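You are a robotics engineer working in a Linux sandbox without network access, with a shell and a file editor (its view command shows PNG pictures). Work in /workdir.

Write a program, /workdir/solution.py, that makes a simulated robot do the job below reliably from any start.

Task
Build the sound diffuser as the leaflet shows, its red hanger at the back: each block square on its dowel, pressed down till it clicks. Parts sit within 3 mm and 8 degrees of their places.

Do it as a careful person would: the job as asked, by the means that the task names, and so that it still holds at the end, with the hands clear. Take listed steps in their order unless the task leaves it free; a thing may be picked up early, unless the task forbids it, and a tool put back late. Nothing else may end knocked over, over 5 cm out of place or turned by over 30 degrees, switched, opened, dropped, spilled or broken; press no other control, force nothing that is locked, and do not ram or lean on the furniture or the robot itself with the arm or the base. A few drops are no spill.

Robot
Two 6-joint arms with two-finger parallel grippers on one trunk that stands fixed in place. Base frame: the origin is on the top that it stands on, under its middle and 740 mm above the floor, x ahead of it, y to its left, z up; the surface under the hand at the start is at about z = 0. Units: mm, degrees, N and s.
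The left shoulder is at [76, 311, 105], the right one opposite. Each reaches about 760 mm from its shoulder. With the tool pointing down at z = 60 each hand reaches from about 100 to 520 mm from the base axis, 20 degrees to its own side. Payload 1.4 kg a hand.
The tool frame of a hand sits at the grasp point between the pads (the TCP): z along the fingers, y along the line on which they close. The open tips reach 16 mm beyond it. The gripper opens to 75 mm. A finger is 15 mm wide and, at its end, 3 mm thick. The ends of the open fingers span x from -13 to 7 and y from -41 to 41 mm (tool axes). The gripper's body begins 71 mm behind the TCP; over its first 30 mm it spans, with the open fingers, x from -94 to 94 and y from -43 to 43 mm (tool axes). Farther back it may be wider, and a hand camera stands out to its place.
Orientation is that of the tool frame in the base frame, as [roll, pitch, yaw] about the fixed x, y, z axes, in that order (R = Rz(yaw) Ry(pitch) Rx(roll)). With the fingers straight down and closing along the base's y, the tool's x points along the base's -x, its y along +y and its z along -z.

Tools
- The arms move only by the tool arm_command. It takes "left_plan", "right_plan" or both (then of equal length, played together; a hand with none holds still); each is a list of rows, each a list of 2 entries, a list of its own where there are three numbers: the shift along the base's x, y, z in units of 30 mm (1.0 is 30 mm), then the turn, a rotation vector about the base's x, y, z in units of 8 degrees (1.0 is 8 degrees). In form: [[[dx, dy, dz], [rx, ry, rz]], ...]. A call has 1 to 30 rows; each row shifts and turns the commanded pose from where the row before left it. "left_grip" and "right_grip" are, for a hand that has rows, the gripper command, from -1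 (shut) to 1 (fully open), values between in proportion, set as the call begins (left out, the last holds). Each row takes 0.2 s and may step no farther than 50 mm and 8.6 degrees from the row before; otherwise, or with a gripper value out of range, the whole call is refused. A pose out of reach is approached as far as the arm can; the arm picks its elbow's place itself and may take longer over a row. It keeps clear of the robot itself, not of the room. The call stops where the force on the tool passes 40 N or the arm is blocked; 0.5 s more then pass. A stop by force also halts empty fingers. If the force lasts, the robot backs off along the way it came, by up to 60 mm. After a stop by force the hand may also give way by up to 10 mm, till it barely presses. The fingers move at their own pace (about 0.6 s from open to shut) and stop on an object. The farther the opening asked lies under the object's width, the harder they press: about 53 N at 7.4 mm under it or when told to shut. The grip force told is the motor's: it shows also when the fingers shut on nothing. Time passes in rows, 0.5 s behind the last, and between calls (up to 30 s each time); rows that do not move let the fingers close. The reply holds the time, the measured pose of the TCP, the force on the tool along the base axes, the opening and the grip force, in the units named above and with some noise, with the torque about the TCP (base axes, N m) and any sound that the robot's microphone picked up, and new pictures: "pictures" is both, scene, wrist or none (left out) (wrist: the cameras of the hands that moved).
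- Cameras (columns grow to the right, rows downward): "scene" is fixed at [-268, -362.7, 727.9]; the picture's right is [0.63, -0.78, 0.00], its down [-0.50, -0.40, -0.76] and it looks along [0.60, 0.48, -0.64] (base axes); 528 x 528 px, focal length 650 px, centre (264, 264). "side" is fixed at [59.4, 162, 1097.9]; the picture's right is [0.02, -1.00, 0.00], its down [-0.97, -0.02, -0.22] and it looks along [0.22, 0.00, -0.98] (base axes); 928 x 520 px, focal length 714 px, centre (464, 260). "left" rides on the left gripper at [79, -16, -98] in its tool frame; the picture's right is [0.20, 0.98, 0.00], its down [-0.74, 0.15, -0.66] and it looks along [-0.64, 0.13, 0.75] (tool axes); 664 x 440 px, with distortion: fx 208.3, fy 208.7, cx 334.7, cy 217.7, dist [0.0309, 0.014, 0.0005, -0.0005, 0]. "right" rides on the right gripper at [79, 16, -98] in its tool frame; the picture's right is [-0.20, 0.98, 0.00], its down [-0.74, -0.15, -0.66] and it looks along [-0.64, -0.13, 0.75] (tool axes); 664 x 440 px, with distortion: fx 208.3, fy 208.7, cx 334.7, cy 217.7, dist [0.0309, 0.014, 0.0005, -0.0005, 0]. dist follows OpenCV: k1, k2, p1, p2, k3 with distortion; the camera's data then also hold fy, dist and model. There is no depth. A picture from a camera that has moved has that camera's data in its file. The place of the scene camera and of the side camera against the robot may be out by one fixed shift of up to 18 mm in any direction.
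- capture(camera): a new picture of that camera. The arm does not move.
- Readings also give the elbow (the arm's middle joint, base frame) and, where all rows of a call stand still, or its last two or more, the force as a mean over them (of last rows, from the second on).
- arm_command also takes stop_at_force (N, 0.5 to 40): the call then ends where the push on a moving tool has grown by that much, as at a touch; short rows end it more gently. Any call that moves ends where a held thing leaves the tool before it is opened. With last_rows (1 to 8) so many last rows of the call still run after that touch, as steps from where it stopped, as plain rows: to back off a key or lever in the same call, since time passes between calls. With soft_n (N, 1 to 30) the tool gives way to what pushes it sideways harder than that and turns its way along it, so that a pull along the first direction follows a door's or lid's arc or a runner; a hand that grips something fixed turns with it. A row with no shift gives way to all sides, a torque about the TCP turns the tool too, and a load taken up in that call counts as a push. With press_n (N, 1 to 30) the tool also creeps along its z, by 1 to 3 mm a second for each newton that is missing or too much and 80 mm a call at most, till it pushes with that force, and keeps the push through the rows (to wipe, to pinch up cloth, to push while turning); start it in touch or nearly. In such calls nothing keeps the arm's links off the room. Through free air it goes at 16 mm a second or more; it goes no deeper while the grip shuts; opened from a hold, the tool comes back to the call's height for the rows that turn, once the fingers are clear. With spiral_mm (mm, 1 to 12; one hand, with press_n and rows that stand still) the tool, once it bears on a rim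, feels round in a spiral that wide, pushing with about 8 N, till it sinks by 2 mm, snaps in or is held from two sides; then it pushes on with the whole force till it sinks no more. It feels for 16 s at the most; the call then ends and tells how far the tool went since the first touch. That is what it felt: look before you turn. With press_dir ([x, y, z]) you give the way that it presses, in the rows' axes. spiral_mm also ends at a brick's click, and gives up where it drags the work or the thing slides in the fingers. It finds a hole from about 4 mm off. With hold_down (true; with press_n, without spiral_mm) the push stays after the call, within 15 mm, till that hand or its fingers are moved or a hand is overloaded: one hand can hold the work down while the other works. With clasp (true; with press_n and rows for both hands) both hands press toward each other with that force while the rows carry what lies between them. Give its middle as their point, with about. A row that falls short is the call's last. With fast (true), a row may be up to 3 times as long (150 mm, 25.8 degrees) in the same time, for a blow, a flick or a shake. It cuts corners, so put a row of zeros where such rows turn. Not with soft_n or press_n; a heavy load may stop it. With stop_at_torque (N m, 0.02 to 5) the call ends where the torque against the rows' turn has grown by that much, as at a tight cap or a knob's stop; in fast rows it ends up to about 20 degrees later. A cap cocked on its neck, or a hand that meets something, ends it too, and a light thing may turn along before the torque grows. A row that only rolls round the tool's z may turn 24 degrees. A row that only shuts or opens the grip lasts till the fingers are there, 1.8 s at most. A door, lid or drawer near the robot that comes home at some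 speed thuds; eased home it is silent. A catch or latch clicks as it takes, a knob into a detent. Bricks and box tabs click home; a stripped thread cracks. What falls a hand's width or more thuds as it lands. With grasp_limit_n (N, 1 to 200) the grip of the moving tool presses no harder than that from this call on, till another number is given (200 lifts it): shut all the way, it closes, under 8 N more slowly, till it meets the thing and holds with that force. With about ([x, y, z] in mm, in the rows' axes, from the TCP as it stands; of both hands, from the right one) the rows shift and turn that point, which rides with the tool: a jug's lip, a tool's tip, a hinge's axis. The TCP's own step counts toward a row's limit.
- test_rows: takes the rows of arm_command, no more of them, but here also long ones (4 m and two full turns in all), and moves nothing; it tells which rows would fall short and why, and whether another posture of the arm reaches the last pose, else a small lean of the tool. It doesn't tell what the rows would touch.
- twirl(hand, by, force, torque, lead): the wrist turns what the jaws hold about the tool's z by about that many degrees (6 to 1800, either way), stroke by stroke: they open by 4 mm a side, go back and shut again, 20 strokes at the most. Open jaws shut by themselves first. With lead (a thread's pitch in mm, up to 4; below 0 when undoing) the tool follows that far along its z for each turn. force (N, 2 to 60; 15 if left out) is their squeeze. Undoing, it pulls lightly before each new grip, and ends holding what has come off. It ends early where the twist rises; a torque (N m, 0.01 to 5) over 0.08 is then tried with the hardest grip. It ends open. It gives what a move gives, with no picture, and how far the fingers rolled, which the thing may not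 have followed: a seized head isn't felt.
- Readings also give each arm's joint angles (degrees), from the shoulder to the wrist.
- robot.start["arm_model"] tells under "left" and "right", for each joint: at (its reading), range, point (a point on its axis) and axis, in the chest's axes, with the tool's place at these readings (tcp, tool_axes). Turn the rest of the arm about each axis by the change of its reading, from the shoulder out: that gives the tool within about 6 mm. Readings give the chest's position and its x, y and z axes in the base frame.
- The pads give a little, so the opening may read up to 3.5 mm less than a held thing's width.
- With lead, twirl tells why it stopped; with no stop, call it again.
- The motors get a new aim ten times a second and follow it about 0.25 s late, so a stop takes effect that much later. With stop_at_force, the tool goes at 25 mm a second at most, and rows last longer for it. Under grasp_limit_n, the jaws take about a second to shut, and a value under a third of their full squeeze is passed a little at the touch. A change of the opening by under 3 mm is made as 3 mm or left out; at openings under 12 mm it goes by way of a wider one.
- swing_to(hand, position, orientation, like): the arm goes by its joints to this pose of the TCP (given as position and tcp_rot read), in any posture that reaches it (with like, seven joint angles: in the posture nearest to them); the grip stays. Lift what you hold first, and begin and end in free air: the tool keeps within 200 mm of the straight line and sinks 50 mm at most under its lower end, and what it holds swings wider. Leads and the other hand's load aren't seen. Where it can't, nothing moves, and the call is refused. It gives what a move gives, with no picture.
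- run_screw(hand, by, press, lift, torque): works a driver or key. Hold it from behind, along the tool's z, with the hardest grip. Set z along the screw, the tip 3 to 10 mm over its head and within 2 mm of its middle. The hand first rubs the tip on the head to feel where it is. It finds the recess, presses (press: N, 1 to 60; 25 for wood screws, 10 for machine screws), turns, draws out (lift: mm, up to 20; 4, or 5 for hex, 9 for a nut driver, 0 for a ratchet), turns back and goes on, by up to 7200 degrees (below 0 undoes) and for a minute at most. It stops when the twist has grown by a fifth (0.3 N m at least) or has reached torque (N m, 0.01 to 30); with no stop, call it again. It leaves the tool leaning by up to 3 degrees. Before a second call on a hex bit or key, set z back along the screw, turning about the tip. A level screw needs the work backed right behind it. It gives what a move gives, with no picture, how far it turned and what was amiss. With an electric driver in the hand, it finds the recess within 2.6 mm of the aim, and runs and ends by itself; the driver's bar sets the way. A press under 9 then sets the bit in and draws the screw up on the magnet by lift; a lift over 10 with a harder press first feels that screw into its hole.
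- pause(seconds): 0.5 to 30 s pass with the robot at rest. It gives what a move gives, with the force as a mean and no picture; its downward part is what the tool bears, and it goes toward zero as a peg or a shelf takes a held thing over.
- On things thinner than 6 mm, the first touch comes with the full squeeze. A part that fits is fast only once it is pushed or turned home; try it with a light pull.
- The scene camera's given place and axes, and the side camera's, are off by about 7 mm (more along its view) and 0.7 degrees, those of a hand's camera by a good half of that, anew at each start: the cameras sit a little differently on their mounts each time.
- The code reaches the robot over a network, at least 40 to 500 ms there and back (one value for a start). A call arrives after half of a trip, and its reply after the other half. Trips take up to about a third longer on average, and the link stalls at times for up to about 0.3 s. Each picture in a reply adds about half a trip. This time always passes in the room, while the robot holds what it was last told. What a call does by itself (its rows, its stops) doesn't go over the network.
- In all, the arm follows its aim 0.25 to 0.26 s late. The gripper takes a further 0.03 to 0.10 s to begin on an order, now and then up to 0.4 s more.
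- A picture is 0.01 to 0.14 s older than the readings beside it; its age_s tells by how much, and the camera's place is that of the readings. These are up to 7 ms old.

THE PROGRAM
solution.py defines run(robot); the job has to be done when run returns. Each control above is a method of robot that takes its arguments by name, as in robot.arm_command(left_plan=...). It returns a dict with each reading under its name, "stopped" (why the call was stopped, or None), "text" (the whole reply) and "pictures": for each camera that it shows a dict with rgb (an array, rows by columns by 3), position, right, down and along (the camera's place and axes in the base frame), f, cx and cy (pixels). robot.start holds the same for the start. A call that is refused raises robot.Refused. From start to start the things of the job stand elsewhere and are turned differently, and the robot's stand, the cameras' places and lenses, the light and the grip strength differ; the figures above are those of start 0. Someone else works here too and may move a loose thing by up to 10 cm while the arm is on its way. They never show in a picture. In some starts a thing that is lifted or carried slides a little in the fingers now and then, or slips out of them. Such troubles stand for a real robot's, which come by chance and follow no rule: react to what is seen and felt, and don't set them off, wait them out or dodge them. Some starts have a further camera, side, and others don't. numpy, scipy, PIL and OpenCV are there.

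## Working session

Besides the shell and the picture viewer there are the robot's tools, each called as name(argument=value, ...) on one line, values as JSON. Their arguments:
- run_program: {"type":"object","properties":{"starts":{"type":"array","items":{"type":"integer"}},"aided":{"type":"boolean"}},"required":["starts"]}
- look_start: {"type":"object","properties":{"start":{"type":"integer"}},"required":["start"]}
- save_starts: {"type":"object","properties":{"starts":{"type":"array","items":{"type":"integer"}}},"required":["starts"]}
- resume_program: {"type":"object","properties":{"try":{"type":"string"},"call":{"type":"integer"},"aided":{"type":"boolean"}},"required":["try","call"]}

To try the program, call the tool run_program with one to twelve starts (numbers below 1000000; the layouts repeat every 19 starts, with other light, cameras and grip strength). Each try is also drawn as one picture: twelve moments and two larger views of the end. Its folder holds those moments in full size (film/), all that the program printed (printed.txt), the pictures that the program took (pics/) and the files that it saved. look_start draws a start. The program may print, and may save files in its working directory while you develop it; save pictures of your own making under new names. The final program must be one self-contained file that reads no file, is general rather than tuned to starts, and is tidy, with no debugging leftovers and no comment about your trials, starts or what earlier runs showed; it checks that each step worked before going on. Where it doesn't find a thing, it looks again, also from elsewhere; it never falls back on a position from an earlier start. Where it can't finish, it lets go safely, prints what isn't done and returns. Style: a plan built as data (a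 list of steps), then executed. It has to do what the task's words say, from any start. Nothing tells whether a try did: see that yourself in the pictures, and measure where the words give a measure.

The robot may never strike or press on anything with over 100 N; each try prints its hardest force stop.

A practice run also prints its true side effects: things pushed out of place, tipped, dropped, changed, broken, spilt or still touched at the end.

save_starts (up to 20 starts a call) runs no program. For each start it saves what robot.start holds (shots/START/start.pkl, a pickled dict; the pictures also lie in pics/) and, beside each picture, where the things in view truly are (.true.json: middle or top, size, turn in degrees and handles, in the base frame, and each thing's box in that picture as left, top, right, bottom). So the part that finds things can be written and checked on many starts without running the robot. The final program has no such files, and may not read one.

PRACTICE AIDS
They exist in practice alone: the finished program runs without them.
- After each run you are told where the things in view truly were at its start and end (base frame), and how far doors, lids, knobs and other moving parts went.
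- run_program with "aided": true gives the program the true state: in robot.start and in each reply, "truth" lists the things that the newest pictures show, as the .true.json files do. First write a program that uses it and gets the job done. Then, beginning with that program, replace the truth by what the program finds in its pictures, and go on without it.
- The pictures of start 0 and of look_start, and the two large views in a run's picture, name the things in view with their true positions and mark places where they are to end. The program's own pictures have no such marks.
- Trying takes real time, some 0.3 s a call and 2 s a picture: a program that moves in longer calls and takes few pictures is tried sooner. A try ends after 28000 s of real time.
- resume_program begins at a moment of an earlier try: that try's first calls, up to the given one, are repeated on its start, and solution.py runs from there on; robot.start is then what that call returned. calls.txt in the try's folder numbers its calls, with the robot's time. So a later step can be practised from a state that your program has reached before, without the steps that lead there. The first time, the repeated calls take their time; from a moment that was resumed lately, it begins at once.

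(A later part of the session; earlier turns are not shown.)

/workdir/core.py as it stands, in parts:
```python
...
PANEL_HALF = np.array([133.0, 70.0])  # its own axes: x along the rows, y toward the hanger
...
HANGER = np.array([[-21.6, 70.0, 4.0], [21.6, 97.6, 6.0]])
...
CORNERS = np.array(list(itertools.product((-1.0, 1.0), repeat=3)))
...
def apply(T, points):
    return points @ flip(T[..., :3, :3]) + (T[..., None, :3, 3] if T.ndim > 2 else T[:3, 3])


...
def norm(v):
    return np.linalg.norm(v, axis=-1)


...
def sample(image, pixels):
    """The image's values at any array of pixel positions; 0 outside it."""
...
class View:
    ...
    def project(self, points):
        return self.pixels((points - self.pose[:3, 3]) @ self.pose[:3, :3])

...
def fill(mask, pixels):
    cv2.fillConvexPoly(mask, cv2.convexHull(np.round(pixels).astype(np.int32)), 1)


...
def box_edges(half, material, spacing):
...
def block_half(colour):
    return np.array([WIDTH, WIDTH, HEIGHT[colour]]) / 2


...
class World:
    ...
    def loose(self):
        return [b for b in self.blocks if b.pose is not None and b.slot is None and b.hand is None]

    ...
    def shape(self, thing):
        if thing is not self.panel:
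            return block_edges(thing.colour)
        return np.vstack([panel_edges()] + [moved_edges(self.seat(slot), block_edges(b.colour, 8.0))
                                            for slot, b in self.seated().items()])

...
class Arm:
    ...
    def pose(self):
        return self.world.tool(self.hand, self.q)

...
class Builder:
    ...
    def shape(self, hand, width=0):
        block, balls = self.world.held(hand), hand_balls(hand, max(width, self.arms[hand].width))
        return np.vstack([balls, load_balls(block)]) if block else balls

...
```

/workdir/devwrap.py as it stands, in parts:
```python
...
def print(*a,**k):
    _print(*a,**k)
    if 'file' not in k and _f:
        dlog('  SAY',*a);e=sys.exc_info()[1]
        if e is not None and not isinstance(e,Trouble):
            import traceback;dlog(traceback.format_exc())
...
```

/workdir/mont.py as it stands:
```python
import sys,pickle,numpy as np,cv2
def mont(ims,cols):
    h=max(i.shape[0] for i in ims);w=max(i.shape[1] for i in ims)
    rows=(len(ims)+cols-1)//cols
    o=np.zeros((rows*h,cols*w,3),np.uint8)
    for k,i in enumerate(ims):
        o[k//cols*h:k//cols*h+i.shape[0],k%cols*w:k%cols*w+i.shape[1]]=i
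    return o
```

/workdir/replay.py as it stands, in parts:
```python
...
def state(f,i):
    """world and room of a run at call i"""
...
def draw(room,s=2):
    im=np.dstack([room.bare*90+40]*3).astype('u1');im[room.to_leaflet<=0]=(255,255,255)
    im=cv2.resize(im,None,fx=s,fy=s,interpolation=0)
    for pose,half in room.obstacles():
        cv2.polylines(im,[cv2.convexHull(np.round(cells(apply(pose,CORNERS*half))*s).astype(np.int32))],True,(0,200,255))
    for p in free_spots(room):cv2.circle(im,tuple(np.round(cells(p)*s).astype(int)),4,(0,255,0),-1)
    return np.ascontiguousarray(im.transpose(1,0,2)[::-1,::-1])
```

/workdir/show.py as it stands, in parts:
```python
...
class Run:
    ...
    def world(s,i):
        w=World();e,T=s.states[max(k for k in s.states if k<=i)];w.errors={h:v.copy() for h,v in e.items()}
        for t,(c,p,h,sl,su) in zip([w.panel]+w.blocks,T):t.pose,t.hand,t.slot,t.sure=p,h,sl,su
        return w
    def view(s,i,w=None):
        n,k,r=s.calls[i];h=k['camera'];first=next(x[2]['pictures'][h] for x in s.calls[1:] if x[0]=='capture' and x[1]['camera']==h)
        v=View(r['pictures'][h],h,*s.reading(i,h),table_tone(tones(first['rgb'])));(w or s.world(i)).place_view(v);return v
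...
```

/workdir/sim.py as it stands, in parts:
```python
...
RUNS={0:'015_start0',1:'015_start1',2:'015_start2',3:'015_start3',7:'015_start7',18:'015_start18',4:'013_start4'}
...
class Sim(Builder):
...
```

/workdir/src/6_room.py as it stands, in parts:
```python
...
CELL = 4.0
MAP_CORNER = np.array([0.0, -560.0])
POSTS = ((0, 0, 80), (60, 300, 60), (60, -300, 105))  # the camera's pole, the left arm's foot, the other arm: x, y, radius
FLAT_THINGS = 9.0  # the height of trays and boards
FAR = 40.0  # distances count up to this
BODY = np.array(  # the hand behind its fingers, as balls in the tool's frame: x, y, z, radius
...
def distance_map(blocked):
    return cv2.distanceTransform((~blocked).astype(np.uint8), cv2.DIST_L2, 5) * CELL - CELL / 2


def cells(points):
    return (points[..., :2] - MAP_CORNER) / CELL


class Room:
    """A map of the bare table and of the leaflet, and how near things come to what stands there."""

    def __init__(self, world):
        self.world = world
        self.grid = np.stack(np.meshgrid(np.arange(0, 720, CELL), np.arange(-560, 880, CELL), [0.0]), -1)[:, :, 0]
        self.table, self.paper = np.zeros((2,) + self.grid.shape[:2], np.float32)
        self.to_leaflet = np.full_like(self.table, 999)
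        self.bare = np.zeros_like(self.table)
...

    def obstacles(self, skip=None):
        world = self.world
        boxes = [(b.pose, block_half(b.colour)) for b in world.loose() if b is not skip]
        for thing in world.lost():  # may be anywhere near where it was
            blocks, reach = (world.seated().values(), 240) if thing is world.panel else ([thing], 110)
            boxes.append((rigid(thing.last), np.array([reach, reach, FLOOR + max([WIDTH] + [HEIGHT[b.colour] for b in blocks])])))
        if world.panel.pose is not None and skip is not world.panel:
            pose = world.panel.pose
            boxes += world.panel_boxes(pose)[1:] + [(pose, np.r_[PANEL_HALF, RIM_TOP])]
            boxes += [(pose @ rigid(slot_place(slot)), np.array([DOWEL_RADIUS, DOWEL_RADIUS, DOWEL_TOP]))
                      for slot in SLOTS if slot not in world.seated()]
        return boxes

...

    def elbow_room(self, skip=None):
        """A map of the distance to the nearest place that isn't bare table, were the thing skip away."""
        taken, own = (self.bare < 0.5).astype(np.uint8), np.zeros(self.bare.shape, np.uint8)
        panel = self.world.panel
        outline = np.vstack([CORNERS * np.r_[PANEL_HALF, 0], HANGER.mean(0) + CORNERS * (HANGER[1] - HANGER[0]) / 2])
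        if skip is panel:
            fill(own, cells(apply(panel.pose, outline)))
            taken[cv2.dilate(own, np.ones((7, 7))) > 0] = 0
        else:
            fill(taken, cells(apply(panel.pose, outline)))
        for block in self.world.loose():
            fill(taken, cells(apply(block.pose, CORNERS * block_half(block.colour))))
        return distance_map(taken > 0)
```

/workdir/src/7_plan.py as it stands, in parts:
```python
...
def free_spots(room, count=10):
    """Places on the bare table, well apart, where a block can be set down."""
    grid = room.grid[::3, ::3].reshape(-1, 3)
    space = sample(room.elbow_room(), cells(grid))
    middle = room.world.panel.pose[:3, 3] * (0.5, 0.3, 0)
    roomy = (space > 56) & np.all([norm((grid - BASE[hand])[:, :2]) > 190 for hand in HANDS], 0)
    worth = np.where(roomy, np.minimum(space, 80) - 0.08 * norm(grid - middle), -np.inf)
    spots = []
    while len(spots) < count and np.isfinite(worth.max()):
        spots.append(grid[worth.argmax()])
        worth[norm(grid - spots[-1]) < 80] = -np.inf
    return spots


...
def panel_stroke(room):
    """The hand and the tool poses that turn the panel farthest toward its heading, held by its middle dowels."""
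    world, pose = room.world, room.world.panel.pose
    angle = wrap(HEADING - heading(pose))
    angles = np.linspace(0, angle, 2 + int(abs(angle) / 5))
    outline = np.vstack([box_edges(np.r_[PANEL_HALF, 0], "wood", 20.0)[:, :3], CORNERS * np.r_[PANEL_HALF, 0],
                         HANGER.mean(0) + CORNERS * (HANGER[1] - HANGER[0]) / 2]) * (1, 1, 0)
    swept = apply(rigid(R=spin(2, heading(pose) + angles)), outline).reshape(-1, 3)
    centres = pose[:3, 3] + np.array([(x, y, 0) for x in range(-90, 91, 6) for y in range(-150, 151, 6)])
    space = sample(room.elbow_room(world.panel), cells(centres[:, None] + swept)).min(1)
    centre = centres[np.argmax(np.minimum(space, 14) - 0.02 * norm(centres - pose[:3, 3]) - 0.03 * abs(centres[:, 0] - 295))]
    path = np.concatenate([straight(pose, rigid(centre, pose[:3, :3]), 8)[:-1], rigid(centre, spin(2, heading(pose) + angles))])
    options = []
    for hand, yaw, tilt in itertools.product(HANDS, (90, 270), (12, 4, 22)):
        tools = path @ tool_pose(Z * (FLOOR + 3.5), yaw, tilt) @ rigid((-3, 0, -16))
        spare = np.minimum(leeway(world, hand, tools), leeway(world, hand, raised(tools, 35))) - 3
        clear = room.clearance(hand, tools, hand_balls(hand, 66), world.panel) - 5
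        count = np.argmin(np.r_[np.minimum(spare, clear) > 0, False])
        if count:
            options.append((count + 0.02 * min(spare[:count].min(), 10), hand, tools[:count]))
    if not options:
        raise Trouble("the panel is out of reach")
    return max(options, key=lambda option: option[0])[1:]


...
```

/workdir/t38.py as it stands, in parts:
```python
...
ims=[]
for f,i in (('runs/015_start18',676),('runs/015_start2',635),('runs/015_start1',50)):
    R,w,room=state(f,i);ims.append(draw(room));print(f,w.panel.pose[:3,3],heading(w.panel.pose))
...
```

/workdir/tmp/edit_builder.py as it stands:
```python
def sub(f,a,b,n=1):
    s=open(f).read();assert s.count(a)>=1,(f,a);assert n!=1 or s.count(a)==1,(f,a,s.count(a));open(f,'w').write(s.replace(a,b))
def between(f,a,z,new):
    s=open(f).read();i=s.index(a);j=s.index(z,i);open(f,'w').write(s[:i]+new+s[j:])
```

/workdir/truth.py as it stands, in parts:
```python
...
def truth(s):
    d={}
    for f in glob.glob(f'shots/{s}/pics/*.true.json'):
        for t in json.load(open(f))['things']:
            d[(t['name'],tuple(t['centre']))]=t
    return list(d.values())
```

```bash
cd /workdir; cat sim.py; cat devwrap.py; cat replay.py; cat odd.sh brief.sh dev.sh; cat show.py
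```

```text
"""kinematic planner test: true arms, no pictures"""
from replay import *
import core,collections
RUNS={0:'015_start0',1:'015_start1',2:'015_start2',3:'015_start3',7:'015_start7',18:'015_start18',4:'013_start4'}
def first(s):
    name=f'tmp/first{s}.pkl'
    if not os.path.exists(name):
        f='runs/'+RUNS[s];R=Run(f);i=min(R.states);R,w,room=state(f,i);room.table[:]=room.paper[:]=0
        for j in [j for j,c in enumerate(R.calls[:i]) if c[0]=='capture']:room.learn(R.view(j,w))
        pickle.dump((R.calls[0][2],R.states[i],(room.table,room.paper,room.bare,room.to_leaflet)),open(name,'wb'))
    return pickle.load(open(name,'rb'))
class Fake:
    Refused=KeyError
class SimArm(Arm):
    def command(s,aims=(),rest=2,width=None):
        if width is not None:s.width=width or (49.4 if s.B.turning else 39.2)
        return True
    def follow(s,stops,speed=36.,rest=3,width=None,free=True):
        stops=np.array(stops)-s.world.offset(s.hand)
        if slack(stops).min()<-9:raise Trouble('a pose is out of reach')
        P=fk(s.hand,densify(np.vstack([s.q,within(stops,1.)])))[:,:3,3];b=s.world.held(s.hand)
        if b:s.B.len+=norm(np.diff(P,axis=0)).sum();s.B.top.append(P[:,2].max())
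        s.q=within(stops,1.)[-1];return s.command(width=width)
    def thread(s,*a):return True
    def press(s,*a):s.clicked=True;return True
class Sim(Builder):
    turning=False
    def __init__(s,start,mod=None,verbose=False):
        st,(e,T),maps=first(start);rb=Fake();rb.start=st;Builder.__init__(s,rb);w=s.world;s.verbose=verbose
        w.errors={h:v.copy() for h,v in e.items()}
        for t,(c,p,h,sl,su) in zip([w.panel]+w.blocks,T):t.pose,t.sure=p,6
        s.room.table,s.room.paper,s.room.bare,s.room.to_leaflet=[m.copy() for m in maps]
        s.arms={h:SimArm(rb,w,h) for h in HANDS};s.len=0;s.top=[];s.n=collections.Counter()
        for a in s.arms.values():a.B=s;a.q=ik(a.hand,tool_pose((250,475*SIDE[a.hand],175),35*SIDE[a.hand],10))-w.offset(a.hand);a.parked=True
        w.agreement=lambda *a:(0,0)
        if mod:mod(s)
    def clear(s,pose,half):
        m=np.zeros(s.room.bare.shape,'u1');fill(m,cells(apply(pose,CORNERS*(half+14))));s.room.bare[m>0]=1
    def look(s,arm,sought=()):return None
    def turn_panel(s):
        s.turning=True;old=s.world.panel.pose
        r=Builder.turn_panel(s);s.turning=False
        if old is not s.world.panel.pose:s.n['turn']+=1;s.clear(old@rigid((0,14,0)),np.array([126,77,0]))
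        return r
    def say(s,*a):
        if s.verbose:print('   ',*a)
    def pick(s,b,hand,tool):
        p=b.pose;s.say('pick',b.colour,p[:3,3].round(),'_|'[int(p[2,2]>.7)],hand,ik(hand,tool).round());r=Builder.pick(s,b,hand,tool);s.n['pick']+=1
        if p[2,3]-abs(p[2,:3])@block_half(b.colour)<2:s.clear(p,block_half(b.colour)-6)
        return r
    def put_down(s,b,place):
        r=Builder.put_down(s,b,place);s.n['put']+=1;s.say('  put',place[:3,3].round(),'_|'[int(place[2,2]>.7)],s.arms[s.attempt[0]].q.round());return r
    def insert(s,b,slot):s.say('  insert',slot);return Builder.insert(s,b,slot)
    def search_all(s):pass
def play(start,**k):
    t=time.time();S=Sim(start,**k);ok=True
    for name,step,*args in PLAN[1:-1]:
        if not S.carry_out(getattr(Sim,step.__name__),*args,patience=9):ok=False;break
    P=S.world.panel.pose
    print('start',start,'ok' if ok else 'FAIL',len(S.world.seated()),dict(S.n),'carry m',round(S.len/1000,1),'top',np.percentile(S.top or [0],[90,100]).round(),'panel',P[:2,3].round(),round(heading(P)),'t',round(time.time()-t),flush=True)
    return S
if __name__=='__main__':
    v='-v' in sys.argv
    for s in [int(a) for a in sys.argv[1:] if a!='-v'] or RUNS:play(s,verbose=v)
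# dev instrumentation: appended after core for development runs
import sys,time,pickle,functools
sys.path.insert(0,'/workdir')
from devlog import Log
np.set_printoptions(precision=1,suppress=True,linewidth=220)
_f=None;_robot=None;_B=None
def dlog(*a):
    print(f'[{_robot.n}]',*a,file=_f,flush=True)
def _d(x):
    if isinstance(x,Thing):
        p=x.pose;return f"{x.colour}#{(x.span.start-42)//6}"+('' if p is None else f"{'(hand)' if x.hand else '|' if p[2,2]>.7 else '_'}{p[:3,3]}s{x.sure:.1f}")
    if isinstance(x,Arm):return x.hand
    if isinstance(x,np.ndarray) and x.shape==(4,4):return f"T{x[:3,3]}t{np.degrees(np.arctan2(-x[2,0],-x[2,2])):.0f}y{heading(x@rigid(R=spin(1,180))):.0f}"
    if isinstance(x,(list,tuple)):return '('+' '.join(_d(i) for i in x)+')' if len(x)<7 else f'<{len(x)}>'
    if isinstance(x,(View,Journey)) or callable(x):return ''
    return str(x)[:40]
def _trace(cls,name):
    f=getattr(cls,name)
    @functools.wraps(f)
    def g(self,*a,**k):
        dlog(name,*map(_d,a))
        try:r=f(self,*a,**k)
        except Trouble as e:raise
        if r is False and name in('pick','insert','put_down','lower'):dlog('  !!',name,'-> False')
        return r
    setattr(cls,name,g)
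for n in 'pick put_down insert press_home recover regain search find lower'.split():_trace(Builder,n)
_obs=World.observe
def _observe(self,view,sought=()):
    was={t:t.pose for t in [self.panel]+self.blocks if t.pose is not None}
    gone=_obs(self,view,sought)
    s=''
    for t in dict.fromkeys([self.panel,*sought,*gone,*filter(None,[self.held(view.hand)])]):
        if t.pose is not None:
            c,sh=self.agreement(view,t);s+=f' {t.colour}:{c}/{sh:.2f}{gap(was[t],t.pose)}'
    dlog('    look',view.hand,s,'GONE '+' '.join(map(_d,gone)) if gone else '')
    _robot.note(state=(self.errors,[(t.colour,t.pose,t.hand,t.slot,t.sure) for t in [self.panel]+self.blocks]),n=_robot.n)
    return gone
World.observe=_observe
_cmd=Arm.command
def _command(self,*a,**k):
    r=_cmd(self,*a,**k);rp=self.reply;b=self.world.held(self.hand)
    F=np.array(rp[self.hand+'_wrist_force']);s=''
    fr=sys._getframe(1)
    names=[]
    while fr:names.append(fr.f_code.co_name);fr=fr.f_back
    if b and 'insert' in names and 'hover' not in names and self.world.panel.pose is not None:
        P=inv(self.world.panel.pose)@self.pose@b.pose;ft=apply(P,-Z*HEIGHT[b.colour]/2);sl=min(SLOTS,key=lambda s:norm(slot_place(s)-ft))
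        s=f" foot{ft-slot_place(sl)-Z*FLOOR} lean{np.degrees(P[:2,2])} yaw{wrap(heading(P),90):.1f}"
    if s or self.stop or rp.get('heard') or norm(F)>9:dlog('      cmd',[n for n in names if n not in('follow','glide','g','nudge')][0],s,'F',F,'w',self.width,rp.get('heard') or '',(self.stop or '')[:150])
    return r
Arm.command=_command
_print=print
def print(*a,**k):
    _print(*a,**k)
    if 'file' not in k and _f:
        dlog('  SAY',*a);e=sys.exc_info()[1]
        if e is not None and not isinstance(e,Trouble):
            import traceback;dlog(traceback.format_exc())
_slide=slide_seen
def slide_seen(view,mount,pose,colour):
    r=_slide(view,mount,pose,colour)
    if r is not None:dlog('  SLID',gap(pose,r))
    return r
_init=Builder.__init__
def _i(self,robot):
    global _B;_B=self;_init(self,robot)
Builder.__init__=_i
_run=run
def run(robot):
    global _f,_robot
    _f=open('trace.txt','w');_robot=Log(robot);t=time.process_time()
    try:_run(_robot)
    finally:
        w=_B.world
        print('calls',_robot.n,'cpu',round(time.process_time()-t),'seated',len(w.seated()),'home',sum(b.home for b in w.blocks),'heading',None if w.panel.pose is None else round(heading(w.panel.pose),1))
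from show import *
import os
def state(f,i):
    """world and room of a run at call i"""
    R=Run(f);w=R.world(i);room=Room(w);name='tmp/room_'+f.split('/')[1]+f'_{i}.pkl'
    if os.path.exists(name):room.table,room.paper,room.bare,room.to_leaflet=pickle.load(open(name,'rb'))
    else:
        caps=[j for j,c in enumerate(R.calls[:i+1]) if c[0]=='capture']
        for j in caps[:16]+caps[16:][-12:]:room.learn(R.view(j,R.world(max(j,min(R.states)))))
        pickle.dump((room.table,room.paper,room.bare,room.to_leaflet),open(name,'wb'))
    return R,w,room
def draw(room,s=2):
    im=np.dstack([room.bare*90+40]*3).astype('u1');im[room.to_leaflet<=0]=(255,255,255)
    im=cv2.resize(im,None,fx=s,fy=s,interpolation=0)
    for pose,half in room.obstacles():
        cv2.polylines(im,[cv2.convexHull(np.round(cells(apply(pose,CORNERS*half))*s).astype(np.int32))],True,(0,200,255))
    for p in free_spots(room):cv2.circle(im,tuple(np.round(cells(p)*s).astype(int)),4,(0,255,0),-1)
    return np.ascontiguousarray(im.transpose(1,0,2)[::-1,::-1])
#!/bin/bash
# only what went amiss, for each run dir given
for d in "$@"; do echo "== $d $(grep -h '^calls' $d/printed.txt) picks $(grep -c '\] pick' $d/trace.txt) puts $(grep -c '\] put_down' $d/trace.txt)"; grep -E '!!|SAY|SLID|Error|regain|press_home|search' $d/trace.txt | grep -v "SAY calls" | sed -E 's/ +/ /g; s/T\[/[/; s/\[ /[/g' | cut -c1-130 | head -${N:-25}; done
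#!/bin/bash
# short trace: actions and troubles only
grep -v -E "^\[[0-9]+\]       cmd|\] lower|     look " $1/trace.txt | sed -E 's/ +/ /g; s/T\[/[/; s/\[ /[/g' | cut -c1-${2:-150}
cd /workdir && python3 build.py && (echo 'import os;os.environ["OMP_NUM_THREADS"]=os.environ["OPENBLAS_NUM_THREADS"]="1"'; cat core.py devwrap.py) > solution.py && python3 -c "import solution" && python3 -m pyflakes core.py 2>/dev/null
from dv import *
class Run:
    def __init__(s,f):
        A=load(f+'/log.pkl');s.calls=[x for x in A if x[0]!='note'];s.states={x[1]['n']:x[1]['state'] for x in A if x[0]=='note'}
    def reading(s,i,h):
        while h+'_position' not in s.calls[i][2]:i-=1
        r=s.calls[i][2];return ik(h,read_pose(r,h)),r[h+'_gripper_width']
    def world(s,i):
        w=World();e,T=s.states[max(k for k in s.states if k<=i)];w.errors={h:v.copy() for h,v in e.items()}
        for t,(c,p,h,sl,su) in zip([w.panel]+w.blocks,T):t.pose,t.hand,t.slot,t.sure=p,h,sl,su
        return w
    def view(s,i,w=None):
        n,k,r=s.calls[i];h=k['camera'];first=next(x[2]['pictures'][h] for x in s.calls[1:] if x[0]=='capture' and x[1]['camera']==h)
        v=View(r['pictures'][h],h,*s.reading(i,h),table_tone(tones(first['rgb'])));(w or s.world(i)).place_view(v);return v
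    def truth(s,i,name):return [t for t in s.calls[i][2].get('truth',[]) if name in t['name']]
if __name__=='__main__':
    R=Run(sys.argv[1]);ims=[];sc=float(sys.argv[2])
    for a in sys.argv[3:]:
        i=int(a.rstrip('cr'));w=R.world(i) if i>=min(R.states) else R.world(min(R.states));v=R.view(i,w)
        im=cv2.resize(classes(v),None,fx=sc,fy=sc) if a[-1]=='c' else cv2.resize(np.clip(v.image[:,:,::-1]*1.3,0,255).astype('u1'),None,fx=sc,fy=sc) if a[-1]=='r' else overlay(w,v,s=sc,gain=1.3)
        im=im[:int(330*sc)];cv2.putText(im,a,(4,20),0,.7,(255,255,255),2);ims.append(im)
    cv2.imwrite('tmp/a.png',mont(ims,max(1,int(2000//(664*sc)))))
```

View /workdir/start0/pics/000_scene.png

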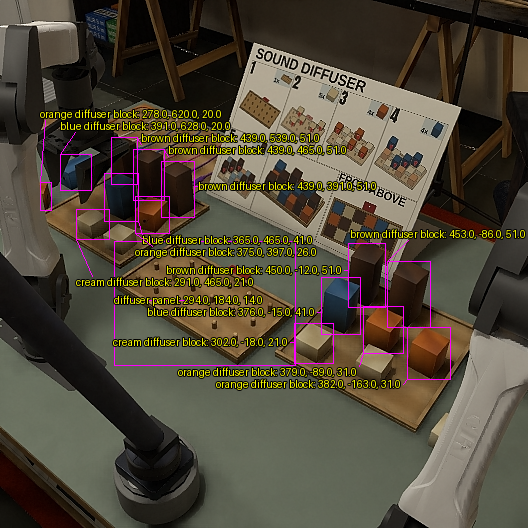

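```bash
cd /workdir; ls shots shots/0 shots/0/pics; cat truth.py; cat shots/0/pics/*side*.true.json | head -c 2500
```

```text
shots:
0
1
10
11
12
13
14
15
16
17
18
19
2
3
4
5
6
7
8
9

shots/0:
pics
start.pkl

shots/0/pics:
000_left.json
000_left.png
000_left.true.json
000_right.json
000_right.png
000_right.true.json
000_scene.json
000_scene.png
000_scene.true.json
000_side.json
000_side.png
000_side.true.json
import json,glob
def truth(s):
    d={}
    for f in glob.glob(f'shots/{s}/pics/*.true.json'):
        for t in json.load(open(f))['things']:
            d[(t['name'],tuple(t['centre']))]=t
    return list(d.values())
{"time_s": 0.0, "things": [{"name": "diffuser panel", "centre": [294.0, 184.0, 14.0], "size": [266.0, 168.0, 28.0], "yaw": -90.0, "tilt": 0, "foot_top_z": [0.0, 28.0], "box": [359, 210, 535, 318]}, {"name": "brown diffuser block", "centre": [439.0, 539.0, 51.0], "size": [40.0, 40.0, 90.0], "yaw": -88.0, "tilt": 0, "foot_top_z": [6.0, 96.0], "box": [196, 136, 241, 181]}, {"name": "brown diffuser block", "centre": [450.0, -12.0, 51.0], "size": [40.0, 40.0, 90.0], "yaw": -82.0, "tilt": 0, "foot_top_z": [6.0, 96.0], "box": [560, 134, 598, 182]}, {"name": "brown diffuser block", "centre": [439.0, 465.0, 51.0], "size": [40.0, 40.0, 90.0], "yaw": -86.0, "tilt": 0, "foot_top_z": [6.0, 96.0], "box": [245, 136, 287, 182]}, {"name": "brown diffuser block", "centre": [453.0, -86.0, 51.0], "size": [40.0, 40.0, 90.0], "yaw": -92.0, "tilt": 0, "foot_top_z": [6.0, 96.0], "box": [608, 134, 647, 181]}, {"name": "brown diffuser block", "centre": [439.0, 391.0, 51.0], "size": [40.0, 40.0, 90.0], "yaw": -93.0, "tilt": 0, "foot_top_z": [6.0, 96.0], "box": [294, 137, 334, 183]}, {"name": "blue diffuser block", "centre": [428.0, -252.0, 20.0], "size": [40.0, 40.0, 70.0], "yaw":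 0.0, "tilt": 90, "foot_top_z": [0.0, 40.0], "box": [710, 156, 746, 207]}, {"name": "blue diffuser block", "centre": [391.0, 628.0, 20.0], "size": [40.0, 40.0, 70.0], "yaw": -3.0, "tilt": 90, "foot_top_z": [0.0, 40.0], "box": [144, 200, 161, 219]}, {"name": "blue diffuser block", "centre": [376.0, -15.0, 41.0], "size": [40.0, 40.0, 70.0], "yaw": -83.0, "tilt": 0, "foot_top_z": [6.0, 76.0], "box": [562, 187, 599, 227]}, {"name": "blue diffuser block", "centre": [365.0, 465.0, 41.0], "size": [40.0, 40.0, 70.0], "yaw": -86.0, "tilt": 0, "foot_top_z": [6.0, 76.0], "box": [254, 199, 283, 227]}, {"name": "orange diffuser block", "centre": [379.0, -89.0, 31.0], "size": [40.0, 40.0, 50.0], "yaw": -88.0, "tilt": 0, "foot_top_z": [6.0, 56.0], "box": [610, 191, 644, 225]}, {"name": "orange diffuser block", "centre": [375.0, 397.0, 26.0], "size": [40.0, 40.0, 50.0], "yaw": 7.0, "tilt": 90, "foot_top_z": [6.0, 46.0], "box": [293, 184, 330, 227]}, {"name": "orange diffuser block", "centre": [382.0, -163.0, 31.0], "size": [40.0, 40.0, 50.0], "yaw": -91.0, "tilt": 0, "foot_top_z": [6.0, 56.0], "box": [657, 190, 693, 225]}, {"name": "orange diffuser block", "centre": [278.0, 620.0, 20.0], "size": [40.0, 40.0, 50.0], "yaw": 133.0, "tilt": 90, "foot_top_z": [0.0, 40.0], "box": [136, 242, 188, 288]}, {"name": "cream diffuser b# NOTES (dev only)
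```

```bash
cd /workdir; cat > t43.py <<'E'
from truth import truth
import numpy as np,cv2
from mont import mont
col={'cream':(170,220,240),'orange':(0,120,255),'blue':(220,120,30),'brown':(40,50,110)}
ims=[]
for s in range(19):
    im=np.full((240,400,3),70,'u1')
    def P(x,y):return (int((800-y)/3),int((640-x)/3))
    for t in truth(s):
        c=np.array(t['centre']);n=t['name'].split()[0];sz=t['size'];a=np.radians(t['yaw'])
        if n in col: h=(sz[2]/2,20) if t['tilt']>45 else (20,20)
        else: h=(sz[0]/2,sz[1]/2)
        R=np.array([[np.cos(a),-np.sin(a)],[np.sin(a),np.cos(a)]])
        pts=np.array([P(*(c[:2]+R@(np.array(k)*h))) for k in((1,1),(1,-1),(-1,-1),(-1,1))])
        if n in col and t['tilt']<45:cv2.fillConvexPoly(im,pts,col[n])
        else:cv2.polylines(im,[pts],True,col.get(n,(255,255,255)),2 if n in col else 1)
        if 'panel' in t['name']:
            cv2.circle(im,P(*(c[:2]+R@(0,75))),4,(0,0,255),-1);print(s,c,t['yaw'])
    for y in(300,-300):cv2.circle(im,P(60,y),15,(200,200,200))
    cv2.circle(im,P(0,0),15,(200,200,200));cv2.putText(im,str(s),(4,20),0,.7,(255,255,255),2)
    ims.append(im)
cv2.imwrite('tmp/a.png',mont(ims,5))
E
python3 t43.py
```

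```text
0 [294. 184.  14.] -90.0
1 [266. 280.  14.] -179.0
2 [296. 206.  14.] -179.0
3 [277. 211.  14.] 164.0
4 [270. 113.  14.] -172.0
5 [341. 196.  14.] 154.0
6 [340.  53.  14.] 14.0
7 [288. 189.  14.] 30.0
8 [240. 137.  14.] -97.0
9 [311.  82.  14.] -76.0
10 [278.  71.  14.] -1.0
11 [323. 260.  14.] 11.0
12 [331. 176.  14.] 37.0
13 [316. 260.  14.] -19.0
14 [304. 106.  14.] 173.0
15 [273.  82.  14.] -24.0
16 [300. 187.  14.] -4.0
17 [331. 131.  14.] -162.0
18 [310. 180.  14.] -30.0
```

View /workdir/tmp/a.png

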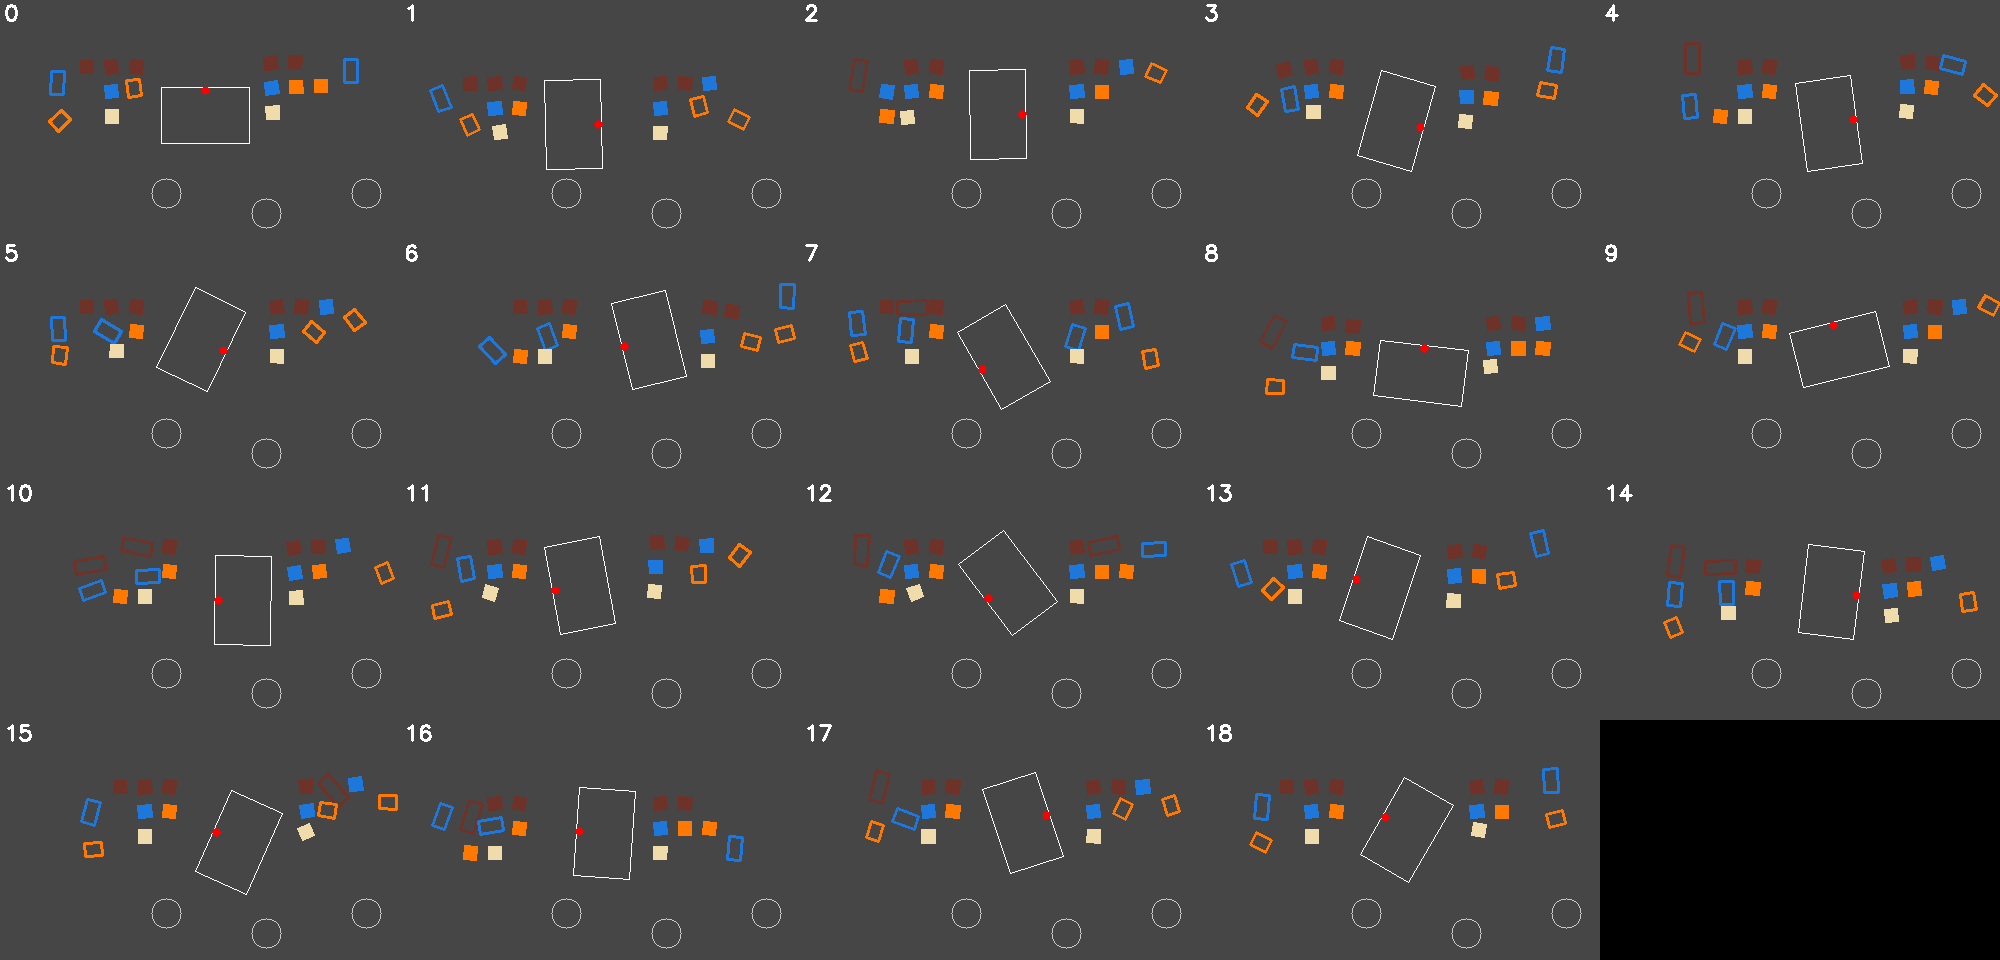

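```bash
cd /workdir; cp -r src tmp/src_ctx5; cat > tmp/e1.py <<'E'
exec(open('/workdir/tmp/edit_builder.py').read())
f='src/6_room.py'
sub(f,'MAP_CORNER = np.array([0.0, -560.0])','MAP = np.array([[-140.0, -560.0], [720.0, 880.0]])')
sub(f,'(points[..., :2] - MAP_CORNER) / CELL','(points[..., :2] - MAP[0]) / CELL')
between(f,'class Room:','    def obstacles(','''def hull(mask):
    """The convex hull of a mask's larger patches."""
    _, labels, stats, _ = cv2.connectedComponentsWithStats(cv2.morphologyEx(np.uint8(mask), cv2.MORPH_OPEN, np.ones((3, 3))))
    areas, result = stats[1:, cv2.CC_STAT_AREA], np.zeros(mask.shape, np.uint8)
    if len(areas):
        fill(result, np.argwhere(np.isin(labels, 1 + np.nonzero(areas > 0.3 * areas.max())[0]))[:, ::-1])
    return result > 0


class Room:
    """A map of the table, the trays and the leaflet, and how near things come to what stands there."""

    def __init__(self, world):
        self.world = world
        self.grid = np.stack(np.meshgrid(*(np.arange(low, high, CELL) for low, high in MAP.T), [0.0]), -1)[:, :, 0]
        self.table, self.paper, self.wood, self.bare, self.to_edge = np.zeros((5,) + self.grid.shape[:2], np.float32)
        self.to_leaflet = np.full_like(self.table, 999)
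        self.failures = []  # hands and tool poses that have led to trouble

    def learn(self, view):
        pixels = view.project(self.grid)
        table, paper, cream, wood = (sample(view.shows[m], pixels) for m in ("table", "paper", "cream", "wood"))
        weight = 0.6 * sample(view.clear, pixels) * np.exp(-(norm(self.grid - view.pose[:3, 3]) / 520) ** 4)
        for known, seen in ((self.table, table), (self.paper, paper), (self.wood, wood)):
            known += weight * (seen - (table + paper + cream + wood) * known)
        self.bare = (cv2.medianBlur(self.table, 3) > np.maximum(0.3, self.paper)).astype(np.float32)
        self.to_edge = distance_map(~hull(self.bare))
        sheet = hull((self.paper > np.maximum(0.2, self.table)) & (self.grid[..., 0] > 420))
        if sheet.any():
            self.to_leaflet = distance_map(sheet)

''')
between(f,'    def elbow_room(','@@@END','''    def elbow_room(self, floor, skip=None):
        """A map of the distance to the nearest place that isn't free floor of this kind, were the thing skip away."""
        taken, own = (floor < 0.5).astype(np.uint8), np.zeros(floor.shape, np.uint8)
        fill(own, cells(apply(self.world.panel.pose, PANEL_OUTLINE)))
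        taken[cv2.dilate(own, np.ones((7, 7) if skip is self.world.panel else (1, 1))) > 0] = skip is not self.world.panel
        for block in self.world.loose():
            if block is not skip:
                fill(taken, cells(apply(block.pose, CORNERS * block_half(block.colour))))
        return distance_map(taken > 0)
''') if False else None
s=open(f).read();i=s.index('    def elbow_room(')
s=s[:i]+'''    def elbow_room(self, floor, moving=None):
        """A map of the distance to the nearest place that isn't free floor of this kind; the panel may be moving."""
        taken, own = (floor < 0.5).astype(np.uint8), np.zeros(floor.shape, np.uint8)
        fill(own, cells(apply(self.world.panel.pose, PANEL_OUTLINE)))
        taken[cv2.dilate(own, np.ones((7, 7) if moving else (1, 1))) > 0] = not moving
        for block in self.world.loose():
            fill(taken, cells(apply(block.pose, CORNERS * block_half(block.colour))))
        return distance_map(taken > 0)
'''
s=s.replace('FAR = 40.0','''PANEL_OUTLINE = np.vstack([box_edges(np.r_[PANEL_HALF, 0], "wood", 20.0)[:, :3], CORNERS * np.r_[PANEL_HALF, 0],
                           HANGER.mean(0) + CORNERS * (HANGER[1] - HANGER[0]) / 2]) * (1, 1, 0)
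FAR = 40.0''')
open(f,'w').write(s)
E
cat tmp/edit_builder.py; python3 tmp/e1.py
sed -i 's/room.table,room.paper,room.bare,room.to_leaflet=pickle.load(open(name,.rb.))/room.__dict__.update(pickle.load(open(name,"rb")))/; s/pickle.dump((room.table,room.paper,room.bare,room.to_leaflet),open(name,.wb.))/pickle.dump(maps(room),open(name,"wb"))/' replay.py
cat >> replay.py <<'E'
def maps(room):return {k:v for k,v in room.__dict__.items() if isinstance(v,np.ndarray)}
E
python3 - <<'E'
s=open('/workdir/sim.py').read()
s=s.replace("room.table[:]=room.paper[:]=0","room=Room(w)").replace("(room.table,room.paper,room.bare,room.to_leaflet)),open","maps(room)),open").replace("st,(e,T),maps=first","st,(e,T),mp=first").replace("s.room.table,s.room.paper,s.room.bare,s.room.to_leaflet=[m.copy() for m in maps]","s.room.__dict__.update({k:m.copy() for k,m in mp.items()})")
open('/workdir/sim.py','w').write(s)
s=open('/workdir/replay.py').read()
s=s.replace("im[room.to_leaflet<=0]=(255,255,255)","im[room.wood>.5]=(40,110,160);im[room.to_edge<=0]//=3;im[room.to_leaflet<=0]=(255,255,255)")
open('/workdir/replay.py','w').write(s)
E
sed -i 's/room.elbow_room()/room.elbow_room(room.bare)/; s/room.elbow_room(world.panel)/room.elbow_room(room.bare, True)/' src/7_plan.py
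rm -f tmp/first*.pkl tmp/room_*.pkl; bash dev.sh; cat > t44.py <<'E'
from sim import *
ims=[]
for s in RUNS:
    S=Sim(s);im=draw(S.room,1.4 if 0 else 2);cv2.putText(im,str(s),(4,20),0,.7,(255,255,255),2);ims.append(im)
for f,i in (('runs/015_start18',None),('runs/015_start2',None)):
    i=max(Run(f).states);R,w,room=state(f,i);ims.append(draw(room,2))
cv2.imwrite('tmp/a.png',mont(ims,3))
E
export OMP_NUM_THREADS=1; time python3 t44.py
```

```text
def sub(f,a,b,n=1):
    s=open(f).read();assert s.count(a)>=1,(f,a);assert n!=1 or s.count(a)==1,(f,a,s.count(a));open(f,'w').write(s.replace(a,b))
def between(f,a,z,new):
    s=open(f).read();i=s.index(a);j=s.index(z,i);open(f,'w').write(s[:i]+new+s[j:])
real	0m21.969s
user	0m20.396s
sys	0m1.095s
```

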